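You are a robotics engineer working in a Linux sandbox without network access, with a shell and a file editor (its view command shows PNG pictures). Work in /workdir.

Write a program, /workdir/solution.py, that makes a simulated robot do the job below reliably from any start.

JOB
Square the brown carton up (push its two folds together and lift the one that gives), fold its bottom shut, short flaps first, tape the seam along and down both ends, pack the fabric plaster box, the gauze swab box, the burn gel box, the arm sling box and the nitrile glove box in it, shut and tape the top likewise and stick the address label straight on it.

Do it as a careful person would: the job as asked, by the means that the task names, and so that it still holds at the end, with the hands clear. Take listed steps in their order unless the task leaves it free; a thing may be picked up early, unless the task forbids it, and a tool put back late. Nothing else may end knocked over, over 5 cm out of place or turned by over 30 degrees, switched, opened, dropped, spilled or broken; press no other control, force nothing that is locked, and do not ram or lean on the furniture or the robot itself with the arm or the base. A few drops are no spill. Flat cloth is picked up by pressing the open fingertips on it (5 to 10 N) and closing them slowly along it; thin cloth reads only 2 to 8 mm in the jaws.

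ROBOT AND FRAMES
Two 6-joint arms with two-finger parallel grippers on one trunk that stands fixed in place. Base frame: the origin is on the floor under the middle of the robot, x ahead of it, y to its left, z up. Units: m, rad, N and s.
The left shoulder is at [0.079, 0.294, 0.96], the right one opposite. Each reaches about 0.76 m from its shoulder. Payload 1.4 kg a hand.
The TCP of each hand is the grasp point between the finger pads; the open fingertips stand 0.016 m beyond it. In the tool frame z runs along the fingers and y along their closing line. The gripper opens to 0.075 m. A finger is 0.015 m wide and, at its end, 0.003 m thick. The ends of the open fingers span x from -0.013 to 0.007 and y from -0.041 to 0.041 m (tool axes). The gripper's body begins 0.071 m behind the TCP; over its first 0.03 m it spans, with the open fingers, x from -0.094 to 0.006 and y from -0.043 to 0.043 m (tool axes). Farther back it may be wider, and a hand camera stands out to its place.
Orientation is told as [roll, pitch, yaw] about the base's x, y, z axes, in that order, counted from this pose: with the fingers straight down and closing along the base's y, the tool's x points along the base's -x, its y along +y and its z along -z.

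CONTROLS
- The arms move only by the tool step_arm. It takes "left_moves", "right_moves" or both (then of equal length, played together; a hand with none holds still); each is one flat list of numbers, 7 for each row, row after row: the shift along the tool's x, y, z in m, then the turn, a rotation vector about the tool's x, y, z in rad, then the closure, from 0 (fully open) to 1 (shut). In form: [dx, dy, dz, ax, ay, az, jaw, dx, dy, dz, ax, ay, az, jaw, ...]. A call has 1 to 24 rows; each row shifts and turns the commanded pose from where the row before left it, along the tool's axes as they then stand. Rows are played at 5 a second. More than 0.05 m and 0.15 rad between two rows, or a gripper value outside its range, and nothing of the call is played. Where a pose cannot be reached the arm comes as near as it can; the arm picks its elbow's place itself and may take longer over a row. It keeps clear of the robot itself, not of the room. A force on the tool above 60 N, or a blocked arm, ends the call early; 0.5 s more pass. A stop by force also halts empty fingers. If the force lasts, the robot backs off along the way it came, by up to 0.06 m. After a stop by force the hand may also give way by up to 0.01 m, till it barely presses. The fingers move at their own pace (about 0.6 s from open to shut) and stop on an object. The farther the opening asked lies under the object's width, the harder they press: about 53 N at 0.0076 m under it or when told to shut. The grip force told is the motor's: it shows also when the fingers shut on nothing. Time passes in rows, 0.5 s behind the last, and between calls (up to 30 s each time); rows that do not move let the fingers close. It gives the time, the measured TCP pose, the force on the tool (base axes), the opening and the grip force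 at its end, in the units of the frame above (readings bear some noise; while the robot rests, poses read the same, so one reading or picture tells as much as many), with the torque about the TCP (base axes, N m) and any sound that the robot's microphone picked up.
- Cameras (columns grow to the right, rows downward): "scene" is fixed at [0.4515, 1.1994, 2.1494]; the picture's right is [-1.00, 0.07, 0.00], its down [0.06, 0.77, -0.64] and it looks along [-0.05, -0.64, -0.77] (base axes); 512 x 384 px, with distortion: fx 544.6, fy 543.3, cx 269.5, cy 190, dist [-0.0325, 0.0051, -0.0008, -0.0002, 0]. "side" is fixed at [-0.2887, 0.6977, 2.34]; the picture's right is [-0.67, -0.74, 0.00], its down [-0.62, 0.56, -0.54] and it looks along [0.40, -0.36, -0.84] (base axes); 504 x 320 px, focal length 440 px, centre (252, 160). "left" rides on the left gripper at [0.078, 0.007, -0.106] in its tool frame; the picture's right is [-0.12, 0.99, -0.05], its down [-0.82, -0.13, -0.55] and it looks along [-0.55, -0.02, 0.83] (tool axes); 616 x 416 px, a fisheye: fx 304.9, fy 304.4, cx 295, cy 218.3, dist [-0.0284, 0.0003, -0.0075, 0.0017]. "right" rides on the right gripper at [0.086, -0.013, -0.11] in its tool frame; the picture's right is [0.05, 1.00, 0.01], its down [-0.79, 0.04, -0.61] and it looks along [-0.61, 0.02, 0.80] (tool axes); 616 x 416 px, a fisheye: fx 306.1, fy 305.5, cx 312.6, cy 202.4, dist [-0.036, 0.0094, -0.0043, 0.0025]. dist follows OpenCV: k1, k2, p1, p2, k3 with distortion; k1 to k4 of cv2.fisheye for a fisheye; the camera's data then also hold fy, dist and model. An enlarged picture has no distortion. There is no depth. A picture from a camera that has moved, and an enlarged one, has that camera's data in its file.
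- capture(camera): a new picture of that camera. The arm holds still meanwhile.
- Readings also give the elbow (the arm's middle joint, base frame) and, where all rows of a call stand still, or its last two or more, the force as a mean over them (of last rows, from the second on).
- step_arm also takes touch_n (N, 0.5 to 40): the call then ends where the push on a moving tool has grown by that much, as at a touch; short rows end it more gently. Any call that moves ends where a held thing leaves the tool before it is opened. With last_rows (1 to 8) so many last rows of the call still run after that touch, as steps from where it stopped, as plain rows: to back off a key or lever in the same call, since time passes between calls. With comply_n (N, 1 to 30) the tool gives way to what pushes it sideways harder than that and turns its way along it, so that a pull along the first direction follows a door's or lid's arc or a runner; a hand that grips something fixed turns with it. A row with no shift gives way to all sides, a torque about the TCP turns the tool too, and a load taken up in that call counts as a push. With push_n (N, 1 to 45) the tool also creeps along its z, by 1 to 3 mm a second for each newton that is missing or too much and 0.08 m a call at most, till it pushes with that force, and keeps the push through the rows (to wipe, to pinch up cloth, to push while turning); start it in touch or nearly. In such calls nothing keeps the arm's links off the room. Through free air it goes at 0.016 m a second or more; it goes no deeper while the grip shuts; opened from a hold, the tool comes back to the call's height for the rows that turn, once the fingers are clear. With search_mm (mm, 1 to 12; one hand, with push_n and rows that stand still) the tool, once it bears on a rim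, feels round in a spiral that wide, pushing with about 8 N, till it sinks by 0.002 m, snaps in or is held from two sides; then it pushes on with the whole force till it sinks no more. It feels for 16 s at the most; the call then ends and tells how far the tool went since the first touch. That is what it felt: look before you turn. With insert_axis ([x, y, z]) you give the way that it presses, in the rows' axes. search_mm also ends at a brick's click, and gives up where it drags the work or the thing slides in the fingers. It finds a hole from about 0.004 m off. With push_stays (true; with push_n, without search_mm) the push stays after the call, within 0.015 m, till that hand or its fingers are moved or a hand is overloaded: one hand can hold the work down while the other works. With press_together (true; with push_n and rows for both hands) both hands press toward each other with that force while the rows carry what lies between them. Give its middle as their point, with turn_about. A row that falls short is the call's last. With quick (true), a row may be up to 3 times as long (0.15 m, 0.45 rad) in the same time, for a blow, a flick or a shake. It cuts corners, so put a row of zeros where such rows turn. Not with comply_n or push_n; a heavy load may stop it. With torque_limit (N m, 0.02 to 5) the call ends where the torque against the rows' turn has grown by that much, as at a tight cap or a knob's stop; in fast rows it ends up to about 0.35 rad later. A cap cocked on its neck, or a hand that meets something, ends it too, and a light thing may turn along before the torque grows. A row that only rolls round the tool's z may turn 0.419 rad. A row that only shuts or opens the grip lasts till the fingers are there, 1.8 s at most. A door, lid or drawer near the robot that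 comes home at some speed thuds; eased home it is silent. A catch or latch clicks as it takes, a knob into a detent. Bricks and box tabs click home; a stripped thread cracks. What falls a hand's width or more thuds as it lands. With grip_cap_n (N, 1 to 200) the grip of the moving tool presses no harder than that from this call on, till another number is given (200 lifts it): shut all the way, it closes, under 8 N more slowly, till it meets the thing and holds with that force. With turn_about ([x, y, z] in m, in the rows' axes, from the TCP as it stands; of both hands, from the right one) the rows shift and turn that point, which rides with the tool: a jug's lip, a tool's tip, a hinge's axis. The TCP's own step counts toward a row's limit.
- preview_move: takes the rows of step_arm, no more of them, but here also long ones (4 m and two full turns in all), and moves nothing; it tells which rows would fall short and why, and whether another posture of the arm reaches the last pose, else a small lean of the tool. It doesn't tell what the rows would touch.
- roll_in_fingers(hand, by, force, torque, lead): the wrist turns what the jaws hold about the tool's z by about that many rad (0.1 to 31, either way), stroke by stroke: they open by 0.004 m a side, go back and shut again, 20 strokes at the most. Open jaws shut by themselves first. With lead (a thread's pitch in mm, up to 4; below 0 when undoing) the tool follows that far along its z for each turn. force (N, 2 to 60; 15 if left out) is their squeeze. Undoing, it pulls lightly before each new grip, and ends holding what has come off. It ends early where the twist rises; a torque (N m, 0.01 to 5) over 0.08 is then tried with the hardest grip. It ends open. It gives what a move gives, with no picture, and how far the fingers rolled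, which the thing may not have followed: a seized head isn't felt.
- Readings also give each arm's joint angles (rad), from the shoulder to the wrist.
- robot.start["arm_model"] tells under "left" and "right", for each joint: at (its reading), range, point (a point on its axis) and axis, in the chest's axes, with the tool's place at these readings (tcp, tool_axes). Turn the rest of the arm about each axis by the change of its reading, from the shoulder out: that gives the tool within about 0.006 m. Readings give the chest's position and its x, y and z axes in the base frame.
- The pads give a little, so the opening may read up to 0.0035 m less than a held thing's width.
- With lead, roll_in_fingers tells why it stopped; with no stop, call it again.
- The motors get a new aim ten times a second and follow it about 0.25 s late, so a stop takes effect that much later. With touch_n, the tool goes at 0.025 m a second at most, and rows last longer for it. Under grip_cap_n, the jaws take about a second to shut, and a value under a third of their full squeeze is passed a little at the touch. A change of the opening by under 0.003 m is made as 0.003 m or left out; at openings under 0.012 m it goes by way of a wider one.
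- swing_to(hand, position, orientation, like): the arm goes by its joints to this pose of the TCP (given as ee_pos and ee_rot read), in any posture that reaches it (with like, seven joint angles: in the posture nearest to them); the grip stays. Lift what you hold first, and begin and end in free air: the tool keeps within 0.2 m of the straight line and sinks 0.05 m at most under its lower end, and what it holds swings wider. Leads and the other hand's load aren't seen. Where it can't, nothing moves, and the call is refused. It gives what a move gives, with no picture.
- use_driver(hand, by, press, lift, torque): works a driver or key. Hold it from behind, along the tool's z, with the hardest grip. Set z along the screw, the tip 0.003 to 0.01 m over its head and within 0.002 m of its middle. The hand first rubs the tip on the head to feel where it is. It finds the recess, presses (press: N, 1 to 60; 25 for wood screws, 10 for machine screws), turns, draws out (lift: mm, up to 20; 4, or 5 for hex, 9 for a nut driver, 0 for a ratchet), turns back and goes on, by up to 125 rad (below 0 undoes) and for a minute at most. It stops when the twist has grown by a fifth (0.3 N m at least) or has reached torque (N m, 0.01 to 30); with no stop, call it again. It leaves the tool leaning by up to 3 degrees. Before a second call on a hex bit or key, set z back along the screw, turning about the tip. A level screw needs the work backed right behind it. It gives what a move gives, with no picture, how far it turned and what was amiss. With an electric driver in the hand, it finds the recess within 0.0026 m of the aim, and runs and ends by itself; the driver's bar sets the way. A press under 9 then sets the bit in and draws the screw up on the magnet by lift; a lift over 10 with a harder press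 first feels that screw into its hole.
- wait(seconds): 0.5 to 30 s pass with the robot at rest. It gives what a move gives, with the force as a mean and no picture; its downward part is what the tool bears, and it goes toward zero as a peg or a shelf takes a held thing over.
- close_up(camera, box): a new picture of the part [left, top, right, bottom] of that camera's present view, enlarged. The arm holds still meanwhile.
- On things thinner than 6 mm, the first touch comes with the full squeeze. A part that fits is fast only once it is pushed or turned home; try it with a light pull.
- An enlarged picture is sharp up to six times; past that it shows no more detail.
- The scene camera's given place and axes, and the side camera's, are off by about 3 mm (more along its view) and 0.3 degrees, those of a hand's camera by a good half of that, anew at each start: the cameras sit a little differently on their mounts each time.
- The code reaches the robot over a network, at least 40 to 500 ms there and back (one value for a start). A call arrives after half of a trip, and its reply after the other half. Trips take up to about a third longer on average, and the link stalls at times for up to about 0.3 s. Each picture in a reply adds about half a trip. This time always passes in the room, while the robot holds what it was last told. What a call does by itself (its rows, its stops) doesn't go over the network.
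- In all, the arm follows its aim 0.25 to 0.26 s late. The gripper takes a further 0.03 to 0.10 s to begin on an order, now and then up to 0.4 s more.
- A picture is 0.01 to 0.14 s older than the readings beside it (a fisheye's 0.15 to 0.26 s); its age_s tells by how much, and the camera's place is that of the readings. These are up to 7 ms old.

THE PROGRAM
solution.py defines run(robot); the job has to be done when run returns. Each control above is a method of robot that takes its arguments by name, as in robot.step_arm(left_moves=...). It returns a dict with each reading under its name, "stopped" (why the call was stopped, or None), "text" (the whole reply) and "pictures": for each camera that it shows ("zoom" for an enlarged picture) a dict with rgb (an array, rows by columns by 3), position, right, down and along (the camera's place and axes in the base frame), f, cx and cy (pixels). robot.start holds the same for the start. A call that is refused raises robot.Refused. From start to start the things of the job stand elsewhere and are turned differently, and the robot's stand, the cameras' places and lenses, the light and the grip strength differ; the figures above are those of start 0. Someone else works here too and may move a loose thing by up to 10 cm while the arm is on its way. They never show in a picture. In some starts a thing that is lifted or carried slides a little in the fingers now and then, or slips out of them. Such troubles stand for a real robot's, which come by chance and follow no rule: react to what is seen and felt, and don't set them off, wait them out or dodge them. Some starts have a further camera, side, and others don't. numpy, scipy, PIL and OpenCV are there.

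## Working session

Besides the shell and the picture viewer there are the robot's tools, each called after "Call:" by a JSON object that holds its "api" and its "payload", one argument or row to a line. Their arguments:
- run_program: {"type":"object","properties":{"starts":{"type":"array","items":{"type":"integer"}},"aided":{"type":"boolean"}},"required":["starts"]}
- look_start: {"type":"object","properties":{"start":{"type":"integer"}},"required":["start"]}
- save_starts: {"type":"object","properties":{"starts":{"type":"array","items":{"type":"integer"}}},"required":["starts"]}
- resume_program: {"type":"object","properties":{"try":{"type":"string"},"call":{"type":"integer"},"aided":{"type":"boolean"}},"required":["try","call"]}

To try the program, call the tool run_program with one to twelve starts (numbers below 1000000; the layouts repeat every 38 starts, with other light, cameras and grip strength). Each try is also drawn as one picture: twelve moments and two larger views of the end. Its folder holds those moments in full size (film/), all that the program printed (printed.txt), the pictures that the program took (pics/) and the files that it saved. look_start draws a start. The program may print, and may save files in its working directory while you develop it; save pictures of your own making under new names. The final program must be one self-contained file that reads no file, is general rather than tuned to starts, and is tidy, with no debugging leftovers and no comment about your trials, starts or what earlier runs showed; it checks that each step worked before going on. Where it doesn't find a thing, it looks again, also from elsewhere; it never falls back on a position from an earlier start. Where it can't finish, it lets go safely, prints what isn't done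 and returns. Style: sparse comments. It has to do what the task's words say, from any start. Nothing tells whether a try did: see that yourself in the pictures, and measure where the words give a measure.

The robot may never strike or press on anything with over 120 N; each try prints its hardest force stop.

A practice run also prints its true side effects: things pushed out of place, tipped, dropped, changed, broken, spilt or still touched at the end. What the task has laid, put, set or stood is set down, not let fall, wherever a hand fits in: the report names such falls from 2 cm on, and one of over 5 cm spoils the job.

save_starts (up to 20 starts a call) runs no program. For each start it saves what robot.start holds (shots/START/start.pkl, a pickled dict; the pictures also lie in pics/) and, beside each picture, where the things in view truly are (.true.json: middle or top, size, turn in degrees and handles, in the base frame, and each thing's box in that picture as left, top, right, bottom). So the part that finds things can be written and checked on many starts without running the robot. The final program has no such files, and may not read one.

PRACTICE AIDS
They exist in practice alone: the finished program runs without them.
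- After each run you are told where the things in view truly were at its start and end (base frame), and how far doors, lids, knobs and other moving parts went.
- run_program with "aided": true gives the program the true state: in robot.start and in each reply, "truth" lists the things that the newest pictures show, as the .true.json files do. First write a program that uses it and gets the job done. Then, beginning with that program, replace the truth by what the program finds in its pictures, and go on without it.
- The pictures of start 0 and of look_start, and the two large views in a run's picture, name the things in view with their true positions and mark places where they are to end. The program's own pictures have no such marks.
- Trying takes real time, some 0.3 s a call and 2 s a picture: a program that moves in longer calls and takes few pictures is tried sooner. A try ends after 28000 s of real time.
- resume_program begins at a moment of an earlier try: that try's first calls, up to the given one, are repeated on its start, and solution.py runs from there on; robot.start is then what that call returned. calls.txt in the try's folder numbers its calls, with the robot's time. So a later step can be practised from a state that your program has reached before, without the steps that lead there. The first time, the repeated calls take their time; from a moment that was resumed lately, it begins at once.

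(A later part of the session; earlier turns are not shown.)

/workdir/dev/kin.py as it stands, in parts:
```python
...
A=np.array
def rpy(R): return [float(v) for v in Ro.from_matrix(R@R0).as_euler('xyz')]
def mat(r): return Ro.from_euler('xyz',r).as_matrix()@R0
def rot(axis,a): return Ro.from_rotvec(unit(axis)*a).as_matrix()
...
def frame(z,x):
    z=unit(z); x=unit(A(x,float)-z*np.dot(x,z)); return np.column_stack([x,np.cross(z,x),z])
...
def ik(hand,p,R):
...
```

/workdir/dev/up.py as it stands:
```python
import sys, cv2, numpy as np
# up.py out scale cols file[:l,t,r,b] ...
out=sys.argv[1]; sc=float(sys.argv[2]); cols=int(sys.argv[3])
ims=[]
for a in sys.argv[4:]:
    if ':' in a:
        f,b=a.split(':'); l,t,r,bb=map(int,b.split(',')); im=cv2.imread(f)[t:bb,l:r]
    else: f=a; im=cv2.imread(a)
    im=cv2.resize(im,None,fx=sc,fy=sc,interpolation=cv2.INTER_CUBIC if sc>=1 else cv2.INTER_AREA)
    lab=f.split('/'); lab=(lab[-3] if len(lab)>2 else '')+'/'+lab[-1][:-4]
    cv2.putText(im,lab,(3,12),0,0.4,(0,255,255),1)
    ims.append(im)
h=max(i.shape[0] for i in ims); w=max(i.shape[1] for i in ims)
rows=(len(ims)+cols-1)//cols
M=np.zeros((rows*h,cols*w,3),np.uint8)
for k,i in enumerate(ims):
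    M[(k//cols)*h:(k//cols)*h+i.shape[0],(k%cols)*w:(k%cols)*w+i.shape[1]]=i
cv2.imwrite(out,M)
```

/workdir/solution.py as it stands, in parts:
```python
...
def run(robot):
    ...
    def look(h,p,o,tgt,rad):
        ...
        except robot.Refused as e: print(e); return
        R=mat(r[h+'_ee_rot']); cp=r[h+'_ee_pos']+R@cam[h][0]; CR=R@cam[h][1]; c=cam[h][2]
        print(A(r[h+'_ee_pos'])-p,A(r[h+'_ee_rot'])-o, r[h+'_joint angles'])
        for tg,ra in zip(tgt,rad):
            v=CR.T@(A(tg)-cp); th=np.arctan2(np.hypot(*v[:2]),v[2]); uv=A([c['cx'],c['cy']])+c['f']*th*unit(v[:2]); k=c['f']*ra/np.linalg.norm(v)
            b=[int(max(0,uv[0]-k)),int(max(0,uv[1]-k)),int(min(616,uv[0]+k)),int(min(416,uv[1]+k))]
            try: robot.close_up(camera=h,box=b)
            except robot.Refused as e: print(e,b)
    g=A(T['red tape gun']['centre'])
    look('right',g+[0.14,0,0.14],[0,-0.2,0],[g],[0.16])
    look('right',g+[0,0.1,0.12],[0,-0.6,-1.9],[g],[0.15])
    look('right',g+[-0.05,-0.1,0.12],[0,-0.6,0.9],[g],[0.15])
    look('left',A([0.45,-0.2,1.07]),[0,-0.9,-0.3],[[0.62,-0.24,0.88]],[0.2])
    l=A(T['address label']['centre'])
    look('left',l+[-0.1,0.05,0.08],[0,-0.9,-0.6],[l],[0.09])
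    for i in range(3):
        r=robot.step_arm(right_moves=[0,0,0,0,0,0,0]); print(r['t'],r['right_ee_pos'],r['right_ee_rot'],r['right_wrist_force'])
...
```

View /workdir/view/a.png

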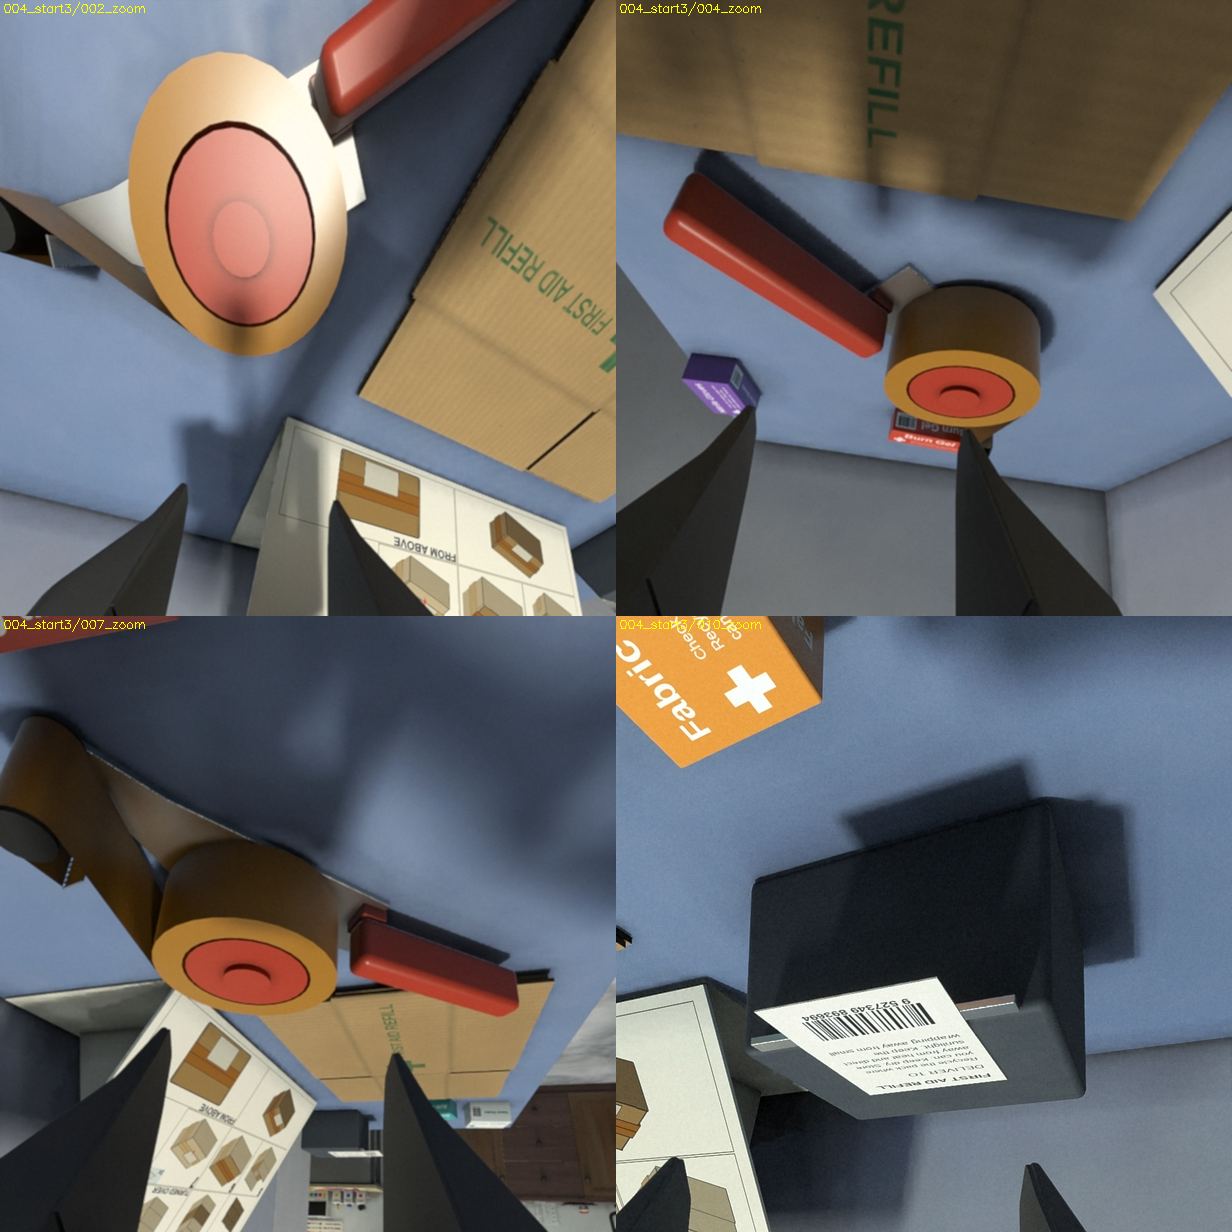

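```bash
cd /workdir && python3 - <<'E'
s=open('solution.py').read()
i=s.index("    g=A(T['red tape gun']")
s=s[:i]+'''    g=A(T['red tape gun']['centre']); y=np.radians(T['red tape gun']['yaw']); u=A([np.cos(y),np.sin(y),0]); v=A([-u[1],u[0],0])
    n=g+0.13*u-0.04*v
    look('right',n+[0.07,0,0.09],[0,0.0,0],[n,n],[0.1,0.045])
    look('right',g+[0.04,0,0.2],[0,0.0,0],[g],[0.17])
    look('right',n+[0.03,0.07,0.09],[0,-0.5,-1.8],[n],[0.05])
    look('left',A([0.43,0.0,1.03]),[0,-0.5,0.0],[[0.66,-0.05,0.93],[0.66,0.0,0.93],[0.6,-0.1,0.8]],[0.2,0.1,0.1])
    look('left',A([0.45,0.07,0.98]),[0,-1.3,0.0],[[0.66,-0.03,0.88]],[0.2])
'''
open('solution.py','w').write(s)
E
```

```text
(no output)
```

Call:
{"api": "run_program", "payload": {
  "starts": [4],
  "aided": true
}}

```text
start 4: the program ran to its end; ended at 7 s after 10 calls; force stops 0; side effects: none; picture: runs/005_start4/film.png
truly, at the start (base frame, m): brown carton middle [0.399, 0.068, 0.748], turned -91.0 degrees; fabric plaster box middle [0.258, 0.229, 0.759], turned 97.0 degrees; brown carton inside top [0.354, 0.069, 0.825], turned -91.0 degrees; gauze swab box middle [0.282, -0.409, 0.765], turned 115.0 degrees; burn gel box middle [0.331, 0.382, 0.761], turned -41.0 degrees; arm sling box middle [0.424, 0.222, 0.761], turned -150.0 degrees; nitrile glove box middle [0.502, -0.455, 0.762], turned 55.0 degrees; address label middle [0.531, 0.31, 0.821], turned -91.0 degrees; red tape gun middle [0.412, -0.28, 0.775], turned 10.0 degrees; brown carton left bottom flap middle [0.315, 0.105, 0.754], turned to 0.0 degrees (shut 90.0, open 0.0); brown carton left wall middle [0.4, 0.103, 0.754], turned to 2.0 degrees (shut 90.0, open 0.0); brown carton front bottom flap middle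 [0.31, 0.07, 0.748], turned to 0.0 degrees (shut 90.0, open 0.0); brown carton left top flap middle [0.484, 0.101, 0.754], turned to 0.0 degrees (shut 90.0, open 0.0); label feeder middle [0.566, 0.309, 0.784], turned -91.0 degrees; brown carton front top flap middle [0.487, 0.066, 0.748], turned to 0.0 degrees (shut 90.0, open 0.0); brown carton right bottom flap middle [0.309, -0.115, 0.75], turned to -0.0 degrees (shut 90.0, open 0.0)
truly, at the end (base frame, m): brown carton middle [0.399, 0.068, 0.748], turned -91.0 degrees; fabric plaster box middle [0.258, 0.229, 0.759], turned 97.0 degrees; brown carton inside top [0.354, 0.069, 0.825], turned -91.0 degrees; gauze swab box middle [0.282, -0.409, 0.765], turned 115.0 degrees; burn gel box middle [0.331, 0.382, 0.761], turned -41.0 degrees; arm sling box middle [0.424, 0.222, 0.761], turned -150.0 degrees; nitrile glove box middle [0.502, -0.455, 0.762], turned 55.0 degrees; address label middle [0.531, 0.31, 0.821], turned -91.0 degrees; red tape gun middle [0.412, -0.28, 0.775], turned 10.0 degrees; brown carton left top flap middle [0.484, 0.101, 0.754], turned to 0.0 degrees (shut 90.0, open 0.0); brown carton left wall middle [0.4, 0.103, 0.754], turned to 2.0 degrees (shut 90.0, open 0.0); brown carton front top flap middle [0.487, 0.066, 0.748], turned to 0.0 degrees (shut 90.0, open 0.0); brown carton left bottom flap middle [0.315, 0.105, 0.754], turned to 0.0 degrees (shut 90.0, open 0.0); brown carton front bottom flap middle [0.31, 0.07, 0.748], turned to 0.0 degrees (shut 90.0, open 0.0); brown carton back top flap middle [0.484, -0.084, 0.757], turned to 0.0 degrees (shut 90.0, open 0.0); carton leaflet middle [0.663, -0.034, 0.879], turned -91.0 degrees
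truly, parts that move: brown carton left bottom flap turns from 90 (shut) to 0 (open) degrees: 0 at the start, 0 to 0 on the way, 0 at the end; brown carton left wall turns from 90 (shut) to 0 (open) degrees: 2 at the start, 2 to 2 on the way, 2 at the end; brown carton front bottom flap turns from 90 (shut) to 0 (open) degrees: 0 at the start, 0 to 0 on the way, 0 at the end; brown carton left top flap turns from 90 (shut) to 0 (open) degrees: 0 at the start, 0 to 0 on the way, 0 at the end; brown carton front top flap turns from 90 (shut) to 0 (open) degrees: 0 at the start, 0 to 0 on the way, 0 at the end; brown carton right bottom flap turns from 90 (shut) to 0 (open) degrees: -0 at the start, -0 to -0 on the way, -0 at the end; brown carton right wall turns from 90 (shut) to 0 (open) degrees: 2 at the start, 2 to 2 on the way, 2 at the end; brown carton back top flap turns from 90 (shut) to 0 (open) degrees: 0 at the start, 0 to 0 on the way, 0 at the end
right [ 0.617  -0.2968  0.865 ] [0, 0.0, 0] (array([ 0.0053,  1.3257,  0.2402,  1.5757, -0.    ,  0.0053]), np.float64(-0.8263319625356635))
it found no way there; nothing moved
right [ 0.452 -0.28   0.975] [0, 0.0, 0] (array([ 0.0458,  0.6991,  0.8992,  1.5433, -0.    ,  0.0458]), np.float64(-0.008277943691566092))
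[-0.0015 -0.0009  0.0023] [-0.002 -0.012  0.007] [0.045, 0.677, 0.0, 0.925, 1.527, 1.573, 0.038]
right [ 0.577  -0.2268  0.865 ] [0, -0.5, -1.8] (array([0.2119, 1.3078, 0.2402, 1.8228, 0.4484, 2.0644]), np.float64(-0.37982744678385694))
it found no way there; nothing moved
left [0.43 0.   1.03] [0, -0.5, 0.0] (array([-0.7395,  0.6804,  0.721 ,  1.3566, -0.329 , -0.675 ]), np.float64(0.14839495656059576))
[-0.0013 -0.0012  0.0036] [-0.014 -0.003 -0.004] [0.74, 0.67, 0.0, 0.726, 1.351, 1.89, 0.668]
left [0.45 0.07 0.98] [0, -1.3, 0.0] (array([-0.761 ,  0.1054,  2.2432, -0.4117, -0.7268, -0.2494]), np.float64(0.8082031929667741))
[ 0.0022 -0.0016 -0.003 ] [ 0.003  0.006 -0.007] [0.757, 0.119, 0.0, 2.234, -0.408, 2.29, 0.251]
```

```bash
cd /workdir && ls runs/005_start4/pics/*zoom.png; python3 - <<'E'
import cv2,glob,numpy as np
f=sorted(glob.glob('runs/005_start4/pics/*zoom.png'))
im=[cv2.rotate(cv2.imread(x),cv2.ROTATE_180) for x in f]
print([i.shape for i in im])
cv2.imwrite('view/a.png',np.vstack([np.hstack([im[0],im[1]]),np.hstack([im[2],im[4]])]))
E
```

```text
runs/005_start4/pics/003_zoom.png
runs/005_start4/pics/006_zoom.png
runs/005_start4/pics/007_zoom.png
runs/005_start4/pics/008_zoom.png
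runs/005_start4/pics/011_zoom.png
[(616, 616, 3), (616, 616, 3), (616, 616, 3), (616, 616, 3), (616, 616, 3)]
```

View /workdir/view/a.png

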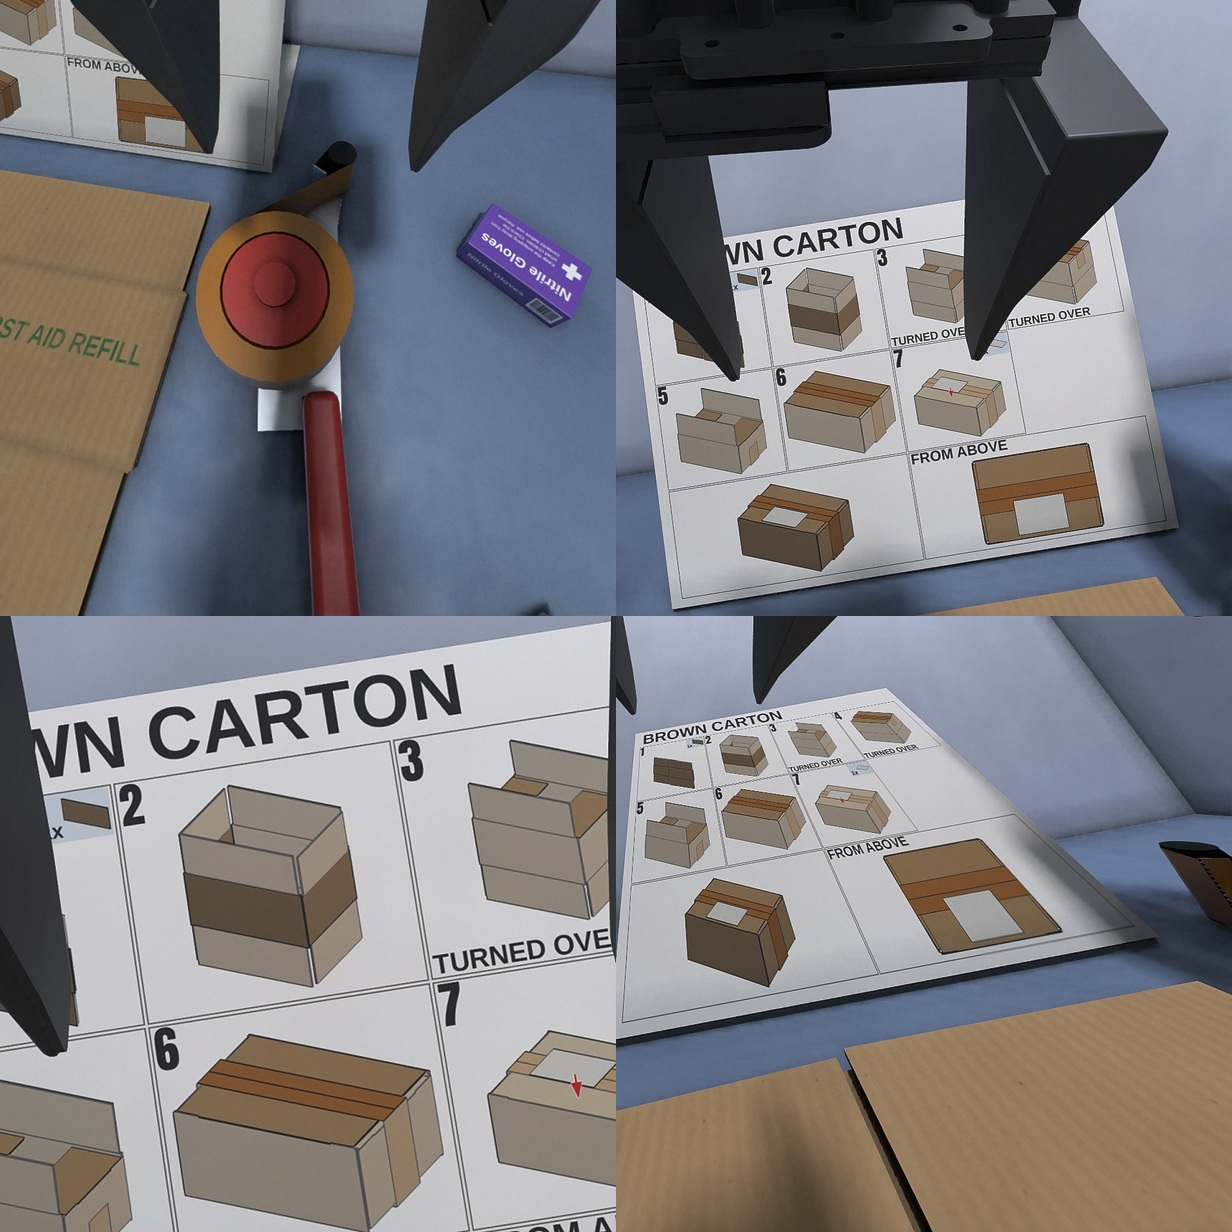

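```bash
cd /workdir && cat >> dev/kin.py <<'E'
def proj(c,P,pos=None,Rc=None):
    pos=A(c['position']) if pos is None else pos
    Rc=np.column_stack([c['right'],c['down'],c['along']]) if Rc is None else Rc
    v=(np.atleast_2d(P)-pos)@Rc; m=c.get('model'); d=c.get('dist')
    if m=='fisheye':
        r=np.hypot(v[:,0],v[:,1])+1e-12; t=np.arctan2(r,v[:,2]); t2=t*t
        xy=v[:,:2]*(t*(1+t2*(d[0]+t2*(d[1]+t2*(d[2]+t2*d[3]))))/r)[:,None]
    else:
        xy=v[:,:2]/v[:,2:]
        if m=='radial':
            x,y=xy.T; r2=x*x+y*y; k=1+r2*(d[0]+r2*(d[1]+r2*d[4]))
            xy=np.column_stack([x*k+2*d[2]*x*y+d[3]*(r2+2*x*x),y*k+d[2]*(r2+2*y*y)+2*d[3]*x*y])
    return xy*[c['f'],c.get('fy',c['f'])]+[c['cx'],c['cy']]
def corners(t):
    s=A([[i,j,k] for i in(-.5,.5) for j in(-.5,.5) for k in(-.5,.5)])*t['size']
    return s@rot([0,0,1],np.radians(t['yaw'])).T+t['centre']
def truecam(c,things):
    from scipy.optimize import least_squares
    th=[t for t in things if 'box' in t and 'size' in t and 'centre' in t and (t['name'].endswith('box') or t['name'] in('address label',))]
    if len(th)<3: return None
    Rc=np.column_stack([c['right'],c['down'],c['along']])
    def f(x):
        r=[]
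        for t in th:
            uv=proj(c,corners(t),A(c['position'])+x[:3],Ro.from_rotvec(x[3:]).as_matrix()@Rc)
            r+=list(np.r_[uv.min(0),uv.max(0)]-t['box'])
        return np.r_[r,x[:3]*30]
    s=least_squares(f,np.zeros(6),loss='soft_l1')
    return s.x,np.abs(s.fun).mean(),len(th)
E
python3 - <<'E'
import sys; sys.path.insert(0,'dev')
from kin import *
import pickle,json
np.set_printoptions(precision=1)
for i in range(16):
    s=pickle.load(open(f'shots/{i}/start.pkl','rb'))
    out=''
    for h in('left','right','scene'):
        c=s['pictures'][h]; r=truecam(c,json.load(open(f'shots/{i}/pics/000_{h}.true.json'))['things'])
        if r is None: continue
        x,e,n=r
        if h=='scene': continue
        d=A(s[h+'_ee_pos'])-c['position']
        out+=f"{h} cam {x[:3]*1000} rot {np.degrees(x[3:])} tcp {(x[:3]+np.cross(x[3:],d))*1000} e {e:.1f} n {n} | "
    print(i,out)
E
```

```text
0 left cam [-3.  -2.9 -8.2] rot [ 2.3 -2.2  1.1] tcp [ 1.3  2.8 -5.3] e 2.3 n 6 | right cam [ 8.1  0.9 18.2] rot [1.5 1.5 3. ] tcp [ 4.7  8.3 16.1] e 1.6 n 6 | 
1 left cam [ -3.   -9.2 -14.4] rot [-0.9 -2.4  4.1] tcp [  2.4  -4.9 -10.7] e 2.3 n 5 | right cam [ 1.  -6.  -0.1] rot [ 2.  -1.4  0.5] tcp [ 3.6 -1.6  2.2] e 1.9 n 6 | 
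2 left cam [-5.   4.7 -3.6] rot [ 0.2 -2.7 -1.8] tcp [0.1 2.3 0.4] e 1.5 n 5 | right cam [ 1.5 -9.6  8.7] rot [ 0.8 -2.   1.6] tcp [ 5.2 -6.  11.5] e 1.0 n 5 | 
3 left cam [ -4.  -12.5   3.7] rot [-0.8  2.1  1. ] tcp [ -7.9 -12.6   1. ] e 0.9 n 3 | right cam [ 15.7 -53.7   5.3] rot [3.5 3.8 4.5] tcp [  8.4 -40.6  -0.1] e 4.2 n 6 | 
4 left cam [-0.3  4.8  0.2] rot [ 3.5 -0.1 -2.9] tcp [-0.2  7.3  0.2] e 1.2 n 6 | right cam [ 2.8 -2.1  9.9] rot [-0.6  0.6  1.1] tcp [ 1.7 -1.7  9.1] e 1.0 n 6 | 
5 left cam [-12.8   4.  -13.2] rot [ 0.1 -3.1  1.2] tcp [-6.8  5.8 -8.9] e 2.3 n 6 | right cam [ 6.4 -2.1  6.6] rot [-0.1  1.7  2. ] tcp [2.9 0.8 4.1] e 1.6 n 6 | 
6 left cam [ 8.5 12.8 -0.8] rot [ 2.   1.3 -5.1] tcp [ 5.4  8.9 -3.1] e 4.5 n 6 | right cam [ 9.3  9.9 13.8] rot [ 1.   1.5 -2.8] tcp [ 6.8  7.6 11.5] e 0.8 n 6 | 
7 left cam [ 0.3 -6.4 12.1] rot [-0.3  0.3  3.7] tcp [ 0.3 -1.5 11.7] e 1.9 n 4 | right cam [ 2.4  1.5 -1.5] rot [ 2.3 -0.7 -0.5] tcp [ 3.8  5.2 -0. ] e 0.8 n 6 | 
8 left cam [-26.8   3.7 -12.1] rot [ 3.8 -8.   0.5] tcp [-11.   11.9  -0.5] e 3.0 n 5 | right cam [3.1 4.2 2.7] rot [2.  1.5 1.5] tcp [ 0.2 10.1  0.6] e 0.9 n 6 | 
9 left cam [-4.3 14.1 -7.7] rot [-1.2 -0.4  0.5] tcp [-3.4 12.6 -7. ] e 3.0 n 6 | right cam [10.2  2.7  8.9] rot [-0.4  3.8  2.7] tcp [2.8 5.8 3.4] e 1.7 n 5 | 
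10 left cam [-14.    1.6  10.7] rot [ 2.5  1.3 -3.6] tcp [-16.7   1.6   8.8] e 2.1 n 6 | right cam [-7.3 20.3 43.2] rot [-0.9  2.2 -3. ] tcp [-11.2  14.1  39.8] e 1.7 n 6 | 
11 left cam [ 9.8 -3.  -4.5] rot [-2.   2.9 -0.7] tcp [ 4.3 -7.8 -8.3] e 0.8 n 3 | right cam [ 27.  -60.5   3.5] rot [3.7 3.  2.7] tcp [ 21.1 -49.8  -0.3] e 5.0 n 6 | 
12 left cam [ -3.8   0.8 -10.7] rot [ 0.9 -2.4  1. ] tcp [ 0.8  3.9 -7.3] e 1.4 n 6 | right cam [ 3.  -3.7 12. ] rot [ 1.  -0.4 -0.7] tcp [ 3.9 -2.8 12.7] e 3.7 n 5 | 
13 left cam [-9.8  8.4 -5.9] rot [-1.7 -0.1 -1.7] tcp [-9.7  2.7 -5.6] e 2.5 n 6 | right cam [ 0.7 -3.2 -1.7] rot [-0.9 -1.6 -0.1] tcp [ 3.8 -5.1  0.7] e 1.1 n 4 | 
14 left cam [11.8  0.4  7.3] rot [ 0.4  2.8 -1.2] tcp [ 6.2 -0.5  3.2] e 1.1 n 6 | right cam [23.9 -8.3 12.7] rot [-3.5  5.6 -0.3] tcp [ 13.4 -15.3   4.2] e 1.6 n 6 | 
15 left cam [-7.6  6.2 -7.7] rot [ 0.6  0.7 -1.5] tcp [-9.1  5.3 -8.8] e 1.2 n 5 | right cam [10.6 -5.6 -0.9] rot [-4.4  1.   2.6] tcp [  8.  -10.7  -3.4] e 0.8 n 6 | 
```

```bash
cd /workdir && cat > dev/mot.py <<'E'
from kin import *
import pickle, os, glob, time
X,Y,Z=np.eye(3)
def fk(hand,q):
    th=q[1]+q[2]+q[3]; f=q[1]+q[2]-0.24017
    x=0.02+0.264*np.sin(q[1])+0.25224*np.sin(f)+0.074*np.sin(th); z=0.264*np.cos(q[1])+0.25224*np.cos(f)+0.074*np.cos(th)
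    R=Ro.from_euler('ZYX',[q[0],th,q[4]]).as_matrix()@rot(Z,q[5])
    return A([0.06+x*np.cos(q[0]),(0.3 if hand=='left' else -0.3)+x*np.sin(q[0]),0.96+z])+R@A([0.044,0,0.1663]),R
class Hand:
    def __init__(s,name): s.name=name; s.jaw=0.; s.cmd=None
class Bot:
    def __init__(s,robot):
        s.robot=robot; s.L=Hand('left'); s.R=Hand('right'); s.n=0; s.T={}; s.mem={}
        s.take(robot.start)
        for h in(s.L,s.R): h.cmd=(h.p.copy(),h.Rm.copy())
        s.cams=dict(robot.start['pictures'])
    def take(s,r):
        s.r=r
        if r.get('truth'):
            s.fresh=[t['name'] for t in r['truth']]
            s.T.update({t['name'].replace('brown carton ',''):t for t in r['truth']})
        for h in(s.L,s.R):
            if h.name+'_ee_pos' in r:
                h.p=A(r[h.name+'_ee_pos']); h.Rm=mat(r[h.name+'_ee_rot']); h.f=A(r[h.name+'_wrist_force']); h.w=r[h.name+'_gripper_width']; s.t=r['t']
    def call(s,name,**k):
        r=getattr(s.robot,name)(**k); s.n+=1; s.take(r); return r
    def path(s,h,pts,v=0.15,w=0.6):
        p0,Ra=h.cmd; out=[]; j=h.jaw
        for pt in pts:
            p=p0 if pt[0] is None else A(pt[0],float); R=Ra if len(pt)<2 or pt[1] is None else pt[1]; j=j if len(pt)<3 else pt[2]
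            rv=Ro.from_matrix(Ra.T@R).as_rotvec(); n=max(1,int(np.ceil(max(np.linalg.norm(p-p0)/(v/5),np.linalg.norm(rv)/(w/5)))))
            for i in range(1,n+1): out.append((p0+(p-p0)*i/n,Ra@Ro.from_rotvec(rv*i/n).as_matrix(),j))
            p0,Ra=p,R
        return out
    def go(s,L=None,R=None,v=0.15,w=0.6,**k):
        P={h:s.path(h,pts,v,w) for h,pts in((s.L,L),(s.R,R)) if pts}
        n=max(len(p) for p in P.values())
        for h in P:
            P[h]+=[P[h][-1]]*(n-len(P[h]))
            m=[ik(h.name,p,Rm) for p,Rm,_ in P[h]]; i=int(np.argmin([x[1] for x in m]))
            if m[i][1]<0: print('  ! limit',h.name,i,n,m[i][0].round(2),round(m[i][1],3))
        for a in range(0,n,24):
            kw=dict(k)
            for h in P:
                rows=[]
                for p,Rm,j in P[h][a:a+24]:
                    rows+=[*(h.cmd[1].T@(p-h.cmd[0])),*Ro.from_matrix(h.cmd[1].T@Rm).as_rotvec(),j]; h.cmd=(p,Rm); h.jaw=j
                kw[h.name+'_moves']=[float(x) for x in rows]
            r=s.call('step_arm',**kw)
            if r['stopped']:
                print('  stopped:',r['stopped'])
                for h in P: h.cmd=(h.p.copy(),h.Rm.copy())
                return r['stopped']
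    def swing(s,h,p,R):
        r=s.call('swing_to',hand=h.name,position=[float(x) for x in p],orientation=rpy(R)); h.cmd=(A(p,float),R)
        if r['stopped']: print('  swing stopped',r['stopped']); h.cmd=(h.p.copy(),h.Rm.copy())
    def snap(s,tgt,rad=0.25,cam='scene'):
        c=s.cams[cam]; uv=proj(c,A(tgt))[0]; k=c['f']*rad/np.linalg.norm(tgt-c['position']); H,W=c['rgb'].shape[:2]
        return s.call('close_up',camera=cam,box=[int(max(0,uv[0]-k)),int(max(0,uv[1]-k*H/W)),int(min(W,uv[0]+k)),int(min(H,uv[1]+k*H/W))])
    def ang(s):
        return ' '.join(''.join(w[0] for w in n.split()[:2])+'=%d'%t['now'] for n,t in sorted(s.T.items()) if 'now' in t and t['name'] in s.fresh)
    def save(s,tag):
        rb=s.robot; s.robot=None; pickle.dump(s,open(f'ck_{tag}.pkl','wb')); s.robot=rb; print('ck',tag,os.path.basename(os.getcwd()),'call',s.n)
def load(robot,run,tag):
    s=pickle.load(open(glob.glob(f'/workdir/runs/{run}*/ck_{tag}.pkl')[0],'rb')); s.robot=robot; s.take(robot.start); return s
E
cat > solution.py <<'E'
import sys; sys.path.insert(0,'/workdir/dev')
from mot import *
def run(robot):
    t0=time.time()
    b=Bot(robot); c=b.T['brown carton']; print(b.T['burn gel box'])
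    y=np.radians(c['yaw']); u=A([np.cos(y),np.sin(y),0]); v=np.cross(Z,u); zt=c['foot_top_z'][0]
    C=A(c['centre']); C[2]=zt
    f1=C-0.11*u; hinge=C+0.11*u; f2=C+0.26*u
    RL=frame(-Z*np.cos(0.7)+u*np.sin(0.7),-v); RR=frame(-Z,-v)
    tip=lambda p,R:(p-0.016*R[:,2],R,1)
    b.go(L=[tip(f1-0.025*u+0.12*Z,RL),tip(f1-0.025*u+0.03*Z,RL)],R=[tip(f2+0.02*u+0.12*Z,RR),tip(f2+0.02*u+0.03*Z,RR)])
    dz={}
    for h,k in((b.L,'L'),(b.R,'R')):
        b.go(**{k:[(h.cmd[0]-0.06*Z,)]},v=0.02,touch_n=4); dz[k]=(h.p+0.016*h.Rm[:,2])[2]-zt; print(k,dz[k],h.f)
    b.go(L=[tip(f1+(dz['L']+0.002)*Z,RL)],R=[tip(f2+0.02*u+(dz['R']+0.002)*Z,RR)],v=0.05)
    b.snap(hinge)
    b.go(R=[(b.R.cmd[0]-0.07*u,)],v=0.02,touch_n=6); print(b.ang(),b.L.f,b.R.f,(b.R.p-f2)@u)
    b.save('a')
    p0=b.R.cmd[0].copy()
    for a in(10,20,40,60,80,90,100,110):
        r=np.radians(a)
        b.go(R=[(p0+u*(0.15*(np.cos(r)-1)-0.004)+Z*(0.15*np.sin(r)-min(0.03,a*0.001)),RR)],v=0.05); print(a,b.ang(),b.L.f,b.R.f,b.T['brown carton']['centre'])
        if a in(40,110): b.snap(hinge)
    b.save('b')
    b.go(R=[(b.R.cmd[0]+0.08*u+0.05*Z,)],v=0.05);print(b.ang())
    b.call('wait',seconds=10); b.snap(hinge); print(b.ang(),time.time()-t0)
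E
```

```text
(no output)
```

Call:
{"api": "run_program", "payload": {
  "starts": [6],
  "aided": true
}}

```text
start 6: the program ran to its end; ended at 36 s after 19 calls; force stops 0; side effects: none; picture: runs/006_start6/film.png
truly, at the start (base frame, m): brown carton middle [0.426, 0.04, 0.748], turned -86.0 degrees; fabric plaster box middle [0.422, 0.256, 0.758], turned -172.0 degrees; brown carton inside top [0.381, 0.037, 0.824], turned -86.0 degrees; gauze swab box middle [0.345, -0.452, 0.763], turned 34.0 degrees; burn gel box middle [0.402, 0.38, 0.76], turned 1.0 degrees; arm sling box middle [0.315, 0.28, 0.76], turned 151.0 degrees; nitrile glove box middle [0.589, -0.439, 0.761], turned 120.0 degrees; address label middle [0.537, 0.292, 0.821], turned -86.0 degrees; brown carton left bottom flap middle [0.339, 0.07, 0.754], turned to 0.0 degrees (shut 90.0, open 0.0); brown carton front bottom flap middle [0.337, 0.034, 0.748], turned to 0.0 degrees (shut 90.0, open 0.0); brown carton left wall middle [0.424, 0.075, 0.754], turned to 2.0 degrees (shut 90.0, open 0.0); brown carton left top flap middle [0.509, 0.08, 0.754], turned to 0.0 degrees (shut 90.0, open 0.0); brown carton front top flap middle [0.515, 0.045, 0.748], turned to 0.0 degrees (shut 90.0, open 0.0); red tape gun middle [0.476, -0.301, 0.775], turned 8.0 degrees; brown carton back bottom flap middle [0.346, -0.115, 0.757], turned to 0.0 degrees (shut 90.0, open 0.0); brown carton back wall middle [0.435, -0.11, 0.757], turned to 178.0 degrees (shut 90.0, open 0.0)
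truly, at the end (base frame, m): brown carton middle [0.426, 0.04, 0.748], turned -86.0 degrees; fabric plaster box middle [0.422, 0.256, 0.758], turned -172.0 degrees; brown carton inside top [0.381, 0.037, 0.824], turned -86.0 degrees; gauze swab box middle [0.345, -0.452, 0.763], turned 34.0 degrees; burn gel box middle [0.402, 0.38, 0.76], turned 1.0 degrees; arm sling box middle [0.315, 0.28, 0.76], turned 151.0 degrees; nitrile glove box middle [0.589, -0.439, 0.761], turned 120.0 degrees; address label middle [0.537, 0.292, 0.821], turned -86.0 degrees; brown carton left wall middle [0.424, 0.075, 0.754], turned to 2.0 degrees (shut 90.0, open 0.0); brown carton left top flap middle [0.509, 0.08, 0.754], turned to 0.0 degrees (shut 90.0, open 0.0); brown carton left bottom flap middle [0.339, 0.07, 0.754], turned to 0.0 degrees (shut 90.0, open 0.0); brown carton front top flap middle [0.515, 0.045, 0.748], turned to 0.0 degrees (shut 90.0, open 0.0); brown carton front bottom flap middle [0.337, 0.034, 0.748], turned to 0.0 degrees (shut 90.0, open 0.0); brown carton back wall middle [0.435, -0.11, 0.757], turned to 178.0 degrees (shut 90.0, open 0.0); label feeder middle [0.572, 0.294, 0.783], turned -86.0 degrees; brown carton back bottom flap middle [0.346, -0.115, 0.757], turned to 0.0 degrees (shut 90.0, open 0.0)
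truly, parts that move: brown carton left bottom flap turns from 90 (shut) to 0 (open) degrees: 0 at the start, 0 to 0 on the way, 0 at the end; brown carton front bottom flap turns from 90 (shut) to 0 (open) degrees: 0 at the start, 0 to 0 on the way, 0 at the end; brown carton left wall turns from 90 (shut) to 0 (open) degrees: 2 at the start, 2 to 2 on the way, 2 at the end; brown carton left top flap turns from 90 (shut) to 0 (open) degrees: 0 at the start, 0 to 0 on the way, 0 at the end; brown carton front top flap turns from 90 (shut) to 0 (open) degrees: 0 at the start, 0 to 0 on the way, 0 at the end; brown carton back bottom flap turns from 90 (shut) to 0 (open) degrees: 0 at the start, 0 to 0 on the way, 0 at the end; brown carton back wall turns from 90 (shut) to 0 (open) degrees: 178 at the start, 178 to 178 on the way, 178 at the end; brown carton right wall turns from 90 (shut) to 0 (open) degrees: 2 at the start, 2 to 2 on the way, 2 at the end
{'name': 'burn gel box', 'centre': [0.402, 0.38, 0.76], 'size': [0.088, 0.032, 0.028], 'yaw': 1.0, 'tilt': 0, 'foot_top_z': [0.746, 0.774]}
  stopped: stopped in row 5 (left hand): the force on the tool changed by as much as was asked; the commanded pose now lies on the row's line, as far along as the tool got
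L 0.029438194118932892 [ 0.8 -0.8 -0.4]
  stopped: stopped in row 7 (right hand): the force on the tool changed by as much as was asked; the commanded pose now lies on the row's line, as far along as the tool got
R 0.03110539161549497 [-0.3 -1.   0.6]
bb=0 bt=0 bw=178 lb=0 lt=0 lw=2 rb=0 rw=2 [ 0.5  0.6 -0.4] [-2.5 -0.6  0.4] -0.04810558824756752
ck a 006_start6 call 6
10 bb=0 bt=0 bw=178 lb=0 lt=0 lw=2 rb=0 rw=2 [ 1.4 -0.3 -0.3] [-2.3 -1.8  0. ] [0.426, 0.04, 0.748]
20 bb=0 bt=0 bw=178 lb=0 lt=0 lw=2 rb=0 rw=2 [ 1.2  0.7 -0.3] [-1.4 -1.4 -0.2] [0.426, 0.04, 0.748]
40 bb=0 bt=0 bw=178 lb=0 lt=0 lw=2 rb=0 rw=2 [0.3 0.1 0.4] [-0.5 -0.6 -0.6] [0.426, 0.04, 0.748]
60 bt=0 bw=178 fb=0 ft=0 lb=0 lt=0 lw=2 rw=2 [0.9 0.6 1. ] [-2.7 -2.1 -1.3] [0.426, 0.04, 0.748]
  ! limit right 5 6 [ 0.56  1.02  0.58  1.55 -0.    0.49] -0.013
80 bt=0 bw=178 fb=0 ft=0 lb=0 lt=0 lw=2 rw=2 [1.1 0.8 0.1] [-3.2 -1.4 -0.7] [0.426, 0.04, 0.748]
  ! limit right 1 3 [ 0.59  1.19  0.24  1.72 -0.    0.52] -0.181
90 bt=0 bw=178 fb=0 ft=0 lb=0 lt=0 lw=2 rw=2 [ 1.2  0.  -0.9] [-3.8 -3.1 -0.3] [0.426, 0.04, 0.748]
  ! limit right 0 3 [ 0.62  1.19  0.24  1.71 -0.    0.55] -0.175
100 bb=0 bt=0 bw=178 fb=0 ft=0 lb=0 lt=0 lw=2 [ 0.3  0.  -0.1] [-2.3 -1.2  0.2] [0.426, 0.04, 0.748]
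  ! limit right 2 3 [ 0.69  1.22  0.24  1.68 -0.    0.62] -0.284
110 bb=0 bt=0 bw=178 fb=0 ft=0 lb=0 lt=0 lw=2 [-0.3  0.2 -0.8] [-1.7 -1.2 -0.4] [0.426, 0.04, 0.748]
ck b 006_start6 call 16
  ! limit right 9 10 [ 0.56  1.1   0.24  1.8  -0.    0.49] -0.262
bw=178 fb=0 ft=0 lb=0 lt=0 lw=2 rw=2
bw=178 fb=0 ft=0 lb=0 lt=0 lw=2 rw=2 24.525254487991333
```

```bash
cd /workdir && python3 - <<'E'
import sys; sys.path.insert(0,'dev')
from mot import *
print('radial range from J1 axis by height above table (rows) and outward tilt')
for h in(0.02,0.1,0.15,0.2,0.25,0.3,0.4):
    s=f'{h:4.2f} '
    for t in(-30,-15,0,15,30,45,60,90):
        ok=[r for r in np.arange(0.1,0.9,0.01) if ik('left',[0.06+r,0.3,0.74+h],mat([0,-np.radians(t),0]))[1]>0.03]
        s+=f'{t}:{ok[0]:.2f}-{ok[-1]:.2f}  ' if ok else f'{t}:---------  '
    print(s)
E
cat > solution.py <<'E'
import sys; sys.path.insert(0,'/workdir/dev')
from mot import *
def run(robot):
    b=Bot(robot); c=b.T['brown carton']; zt=c['foot_top_z'][0]
    RR=frame(-Z,-X); h=b.R
    def pr(t): print(t,round(b.t,1),'cmd',round(h.cmd[0][2]-0.016-zt,4),'is',round(h.p[2]-0.016-zt,4),h.p[:2],h.f,b.r.get('right_mean force'))
    P=lambda z:[(A([0.35,-0.12,zt+0.016+z]),RR,1)]
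    b.go(R=P(0.15)); pr('a')
    for n in(2,4,6):
        b.go(R=[(h.cmd[0]-0.03*Z,)],v=0.02,touch_n=n); pr(n)
    b.go(R=P(0.04)); pr('a')
    for n in(4,8):
        b.go(R=[(h.cmd[0]-0.07*Z,)],v=0.02,touch_n=n); pr(n)
        b.swing(h,*P(0.04)[0][:2]); pr('sw')
    for z in(0.03,0.02,0.01,0,-0.01,-0.02,-0.03,-0.01,0.01,0.03):
        b.go(R=P(z)+P(z)*3,v=0.05); pr('z')
E
```

```text
radial range from J1 axis by height above table (rows) and outward tilt
0.02 -30:0.10-0.35  -15:0.10-0.42  0:0.10-0.48  15:0.13-0.55  30:0.19-0.61  45:0.26-0.67  60:0.32-0.71  90:0.59-0.74  
0.10 -30:0.10-0.31  -15:0.10-0.40  0:0.10-0.47  15:0.10-0.53  30:0.10-0.60  45:0.21-0.66  60:0.30-0.71  90:0.55-0.76  
0.15 -30:0.10-0.26  -15:0.10-0.36  0:0.10-0.45  15:0.10-0.52  30:0.10-0.58  45:0.13-0.65  60:0.24-0.71  90:0.50-0.77  
0.20 -30:0.10-0.17  -15:0.10-0.30  0:0.10-0.42  15:0.10-0.50  30:0.10-0.57  45:0.10-0.63  60:0.17-0.70  90:0.35-0.77  
0.25 -30:---------  -15:---------  0:0.10-0.35  15:0.10-0.47  30:0.10-0.54  45:0.10-0.61  60:0.13-0.68  90:0.32-0.76  
0.30 -30:---------  -15:---------  0:---------  15:0.12-0.41  30:0.10-0.51  45:0.10-0.58  60:0.13-0.66  90:0.23-0.75  
0.40 -30:---------  -15:---------  0:---------  15:---------  30:0.21-0.38  45:0.11-0.50  60:0.13-0.59  90:0.17-0.72  
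```

Call:
{"api": "run_program", "payload": {
  "starts": [6],
  "aided": true
}}

```text
start 6: the program ran to its end; ended at 35 s after 19 calls; force stops 0; side effects: none; picture: runs/007_start6/film.png
truly, at the start (base frame, m): brown carton middle [0.426, 0.04, 0.748], turned -86.0 degrees; fabric plaster box middle [0.422, 0.256, 0.758], turned -172.0 degrees; brown carton inside top [0.381, 0.037, 0.824], turned -86.0 degrees; gauze swab box middle [0.345, -0.452, 0.763], turned 34.0 degrees; burn gel box middle [0.402, 0.38, 0.76], turned 1.0 degrees; arm sling box middle [0.315, 0.28, 0.76], turned 151.0 degrees; nitrile glove box middle [0.589, -0.439, 0.761], turned 120.0 degrees; address label middle [0.537, 0.292, 0.821], turned -86.0 degrees; brown carton left bottom flap middle [0.339, 0.07, 0.754], turned to 0.0 degrees (shut 90.0, open 0.0); brown carton front bottom flap middle [0.337, 0.034, 0.748], turned to 0.0 degrees (shut 90.0, open 0.0); brown carton left wall middle [0.424, 0.075, 0.754], turned to 2.0 degrees (shut 90.0, open 0.0); brown carton left top flap middle [0.509, 0.08, 0.754], turned to 0.0 degrees (shut 90.0, open 0.0); brown carton front top flap middle [0.515, 0.045, 0.748], turned to 0.0 degrees (shut 90.0, open 0.0); red tape gun middle [0.476, -0.301, 0.775], turned 8.0 degrees; brown carton back bottom flap middle [0.346, -0.115, 0.757], turned to 0.0 degrees (shut 90.0, open 0.0); brown carton back wall middle [0.435, -0.11, 0.757], turned to 178.0 degrees (shut 90.0, open 0.0)
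truly, at the end (base frame, m): brown carton middle [0.427, 0.039, 0.748], turned -87.0 degrees; fabric plaster box middle [0.422, 0.256, 0.758], turned -172.0 degrees; brown carton inside top [0.382, 0.037, 0.824], turned -87.0 degrees; gauze swab box middle [0.345, -0.452, 0.763], turned 34.0 degrees; burn gel box middle [0.402, 0.38, 0.76], turned 1.0 degrees; arm sling box middle [0.315, 0.28, 0.76], turned 151.0 degrees; nitrile glove box middle [0.589, -0.439, 0.761], turned 120.0 degrees; address label middle [0.537, 0.292, 0.821], turned -86.0 degrees; brown carton back bottom flap middle [0.345, -0.115, 0.756], turned to 0.4 degrees (shut 90.0, open 0.0); brown carton back wall middle [0.434, -0.111, 0.757], turned to 178.0 degrees (shut 90.0, open 0.0); brown carton front bottom flap middle [0.338, 0.035, 0.748], turned to 0.0 degrees (shut 90.0, open 0.0); brown carton back top flap middle [0.523, -0.106, 0.757], turned to 0.0 degrees (shut 90.0, open 0.0); brown carton left bottom flap middle [0.34, 0.07, 0.754], turned to 0.0 degrees (shut 90.0, open 0.0); brown carton left wall middle [0.425, 0.074, 0.754], turned to 2.0 degrees (shut 90.0, open 0.0); red tape gun middle [0.476, -0.301, 0.775], turned 8.0 degrees; brown carton front top flap middle [0.515, 0.043, 0.748], turned to -0.0 degrees (shut 90.0, open 0.0)
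truly, parts that move: brown carton left bottom flap turns from 90 (shut) to 0 (open) degrees: 0 at the start, 0 to 0 on the way, 0 at the end; brown carton front bottom flap turns from 90 (shut) to 0 (open) degrees: 0 at the start, 0 to 0 on the way, 0 at the end; brown carton left wall turns from 90 (shut) to 0 (open) degrees: 2 at the start, 2 to 2 on the way, 2 at the end; brown carton left top flap turns from 90 (shut) to 0 (open) degrees: 0 at the start, 0 to 0 on the way, 0 at the end; brown carton front top flap turns from 90 (shut) to 0 (open) degrees: 0 at the start, 0 to 0 on the way, -0 at the end; brown carton back bottom flap turns from 90 (shut) to 0 (open) degrees: 0 at the start, 0 to 0.4 on the way, 0.4 at the end; brown carton back wall turns from 90 (shut) to 0 (open) degrees: 178 at the start, 178 to 178 on the way, 178 at the end; brown carton right bottom flap turns from 90 (shut) to 0 (open) degrees: -0 at the start, -0 to -0 on the way, -0 at the end
a 3.0 cmd 0.15 is 0.1499 [ 0.3497 -0.1208] [-2.  -1.5  0.1] None
2 5.2 cmd 0.12 is 0.1252 [ 0.3519 -0.1188] [0.7 0.7 1.3] None
4 7.4 cmd 0.09 is 0.0952 [ 0.3519 -0.1188] [ 0.6 -0.6  0.4] None
6 9.7 cmd 0.06 is 0.0652 [ 0.3528 -0.1182] [ 0.4  0.3 -0.2] None
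a 10.5 cmd 0.04 is 0.0448 [ 0.3518 -0.1186] [ 0.9 -0.7  1.2] None
  stopped: stopped in row 11 (right hand): the force on the tool changed by as much as was asked; the commanded pose now lies on the row's line, as far along as the tool got
4 13.4 cmd 0.0105 is 0.0105 [ 0.3529 -0.1181] [ 0.2 -0.2  1.2] None
sw 14.3 cmd 0.04 is 0.033 [ 0.3455 -0.1224] [ 0.6  0.1 -0.5] None
  stopped: stopped in row 14 (right hand): the force on the tool changed by as much as was asked; the commanded pose now lies on the row's line, as far along as the tool got
8 17.6 cmd 0.0103 is 0.0103 [ 0.352 -0.119] [1.  1.5 1.7] None
sw 18.4 cmd 0.04 is 0.033 [ 0.3451 -0.1228] [-1.1  0.2 -1.5] None
z 20.1 cmd 0.03 is 0.0337 [ 0.3515 -0.1195] [-0.3  0.7 -0.2] [0.1, -0.07, 0.3]
z 21.7 cmd 0.02 is 0.0257 [ 0.3529 -0.1188] [0.6 0.  1.4] [0.27, 0.11, 0.49]
z 23.3 cmd 0.01 is 0.0154 [ 0.3525 -0.1187] [-0.4 -0.5 -0.2] [0.24, -0.1, 0.47]
z 24.9 cmd 0.0 is 0.0096 [ 0.3527 -0.1188] [-0.6 -1.1  4. ] [-0.74, -0.88, 2.85]
z 26.6 cmd -0.01 is 0.0092 [ 0.3526 -0.1187] [-0.1 -1.6  9.8] [-0.46, -1.56, 9.42]
z 28.2 cmd -0.02 is 0.0086 [ 0.3526 -0.1191] [-0.7 -2.3 16.3] [-1.53, -2.43, 15.56]
z 29.8 cmd -0.03 is 0.0078 [ 0.3528 -0.1189] [-2.3 -3.4 21. ] [-2.18, -3.29, 22.15]
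z 31.6 cmd -0.01 is 0.0091 [ 0.3528 -0.1186] [ 1.  -1.  12.1] [0.17, -1.16, 12.74]
z 33.4 cmd 0.01 is 0.0104 [ 0.3524 -0.1189] [1.7 0.3 3.7] [1.3, 0.8, 2.65]
z 35.2 cmd 0.03 is 0.0232 [ 0.3459 -0.1225] [ 0.1 -0.1 -0.9] [0.16, -0.07, -0.45]
```

```bash
cd /workdir && python3 dev/up.py view/a.png 1.3 2 $(ls runs/006_start6/pics/*zoom.png | head -1) runs/006_start6/film/03*.png; python3 -c "
import cv2,glob;print(cv2.imread(glob.glob('runs/006_start6/film/03*')[0]).shape,cv2.imread('runs/006_start6/film.png').shape)"
```

```text
(400, 640, 3) (1000, 1280, 3)
```

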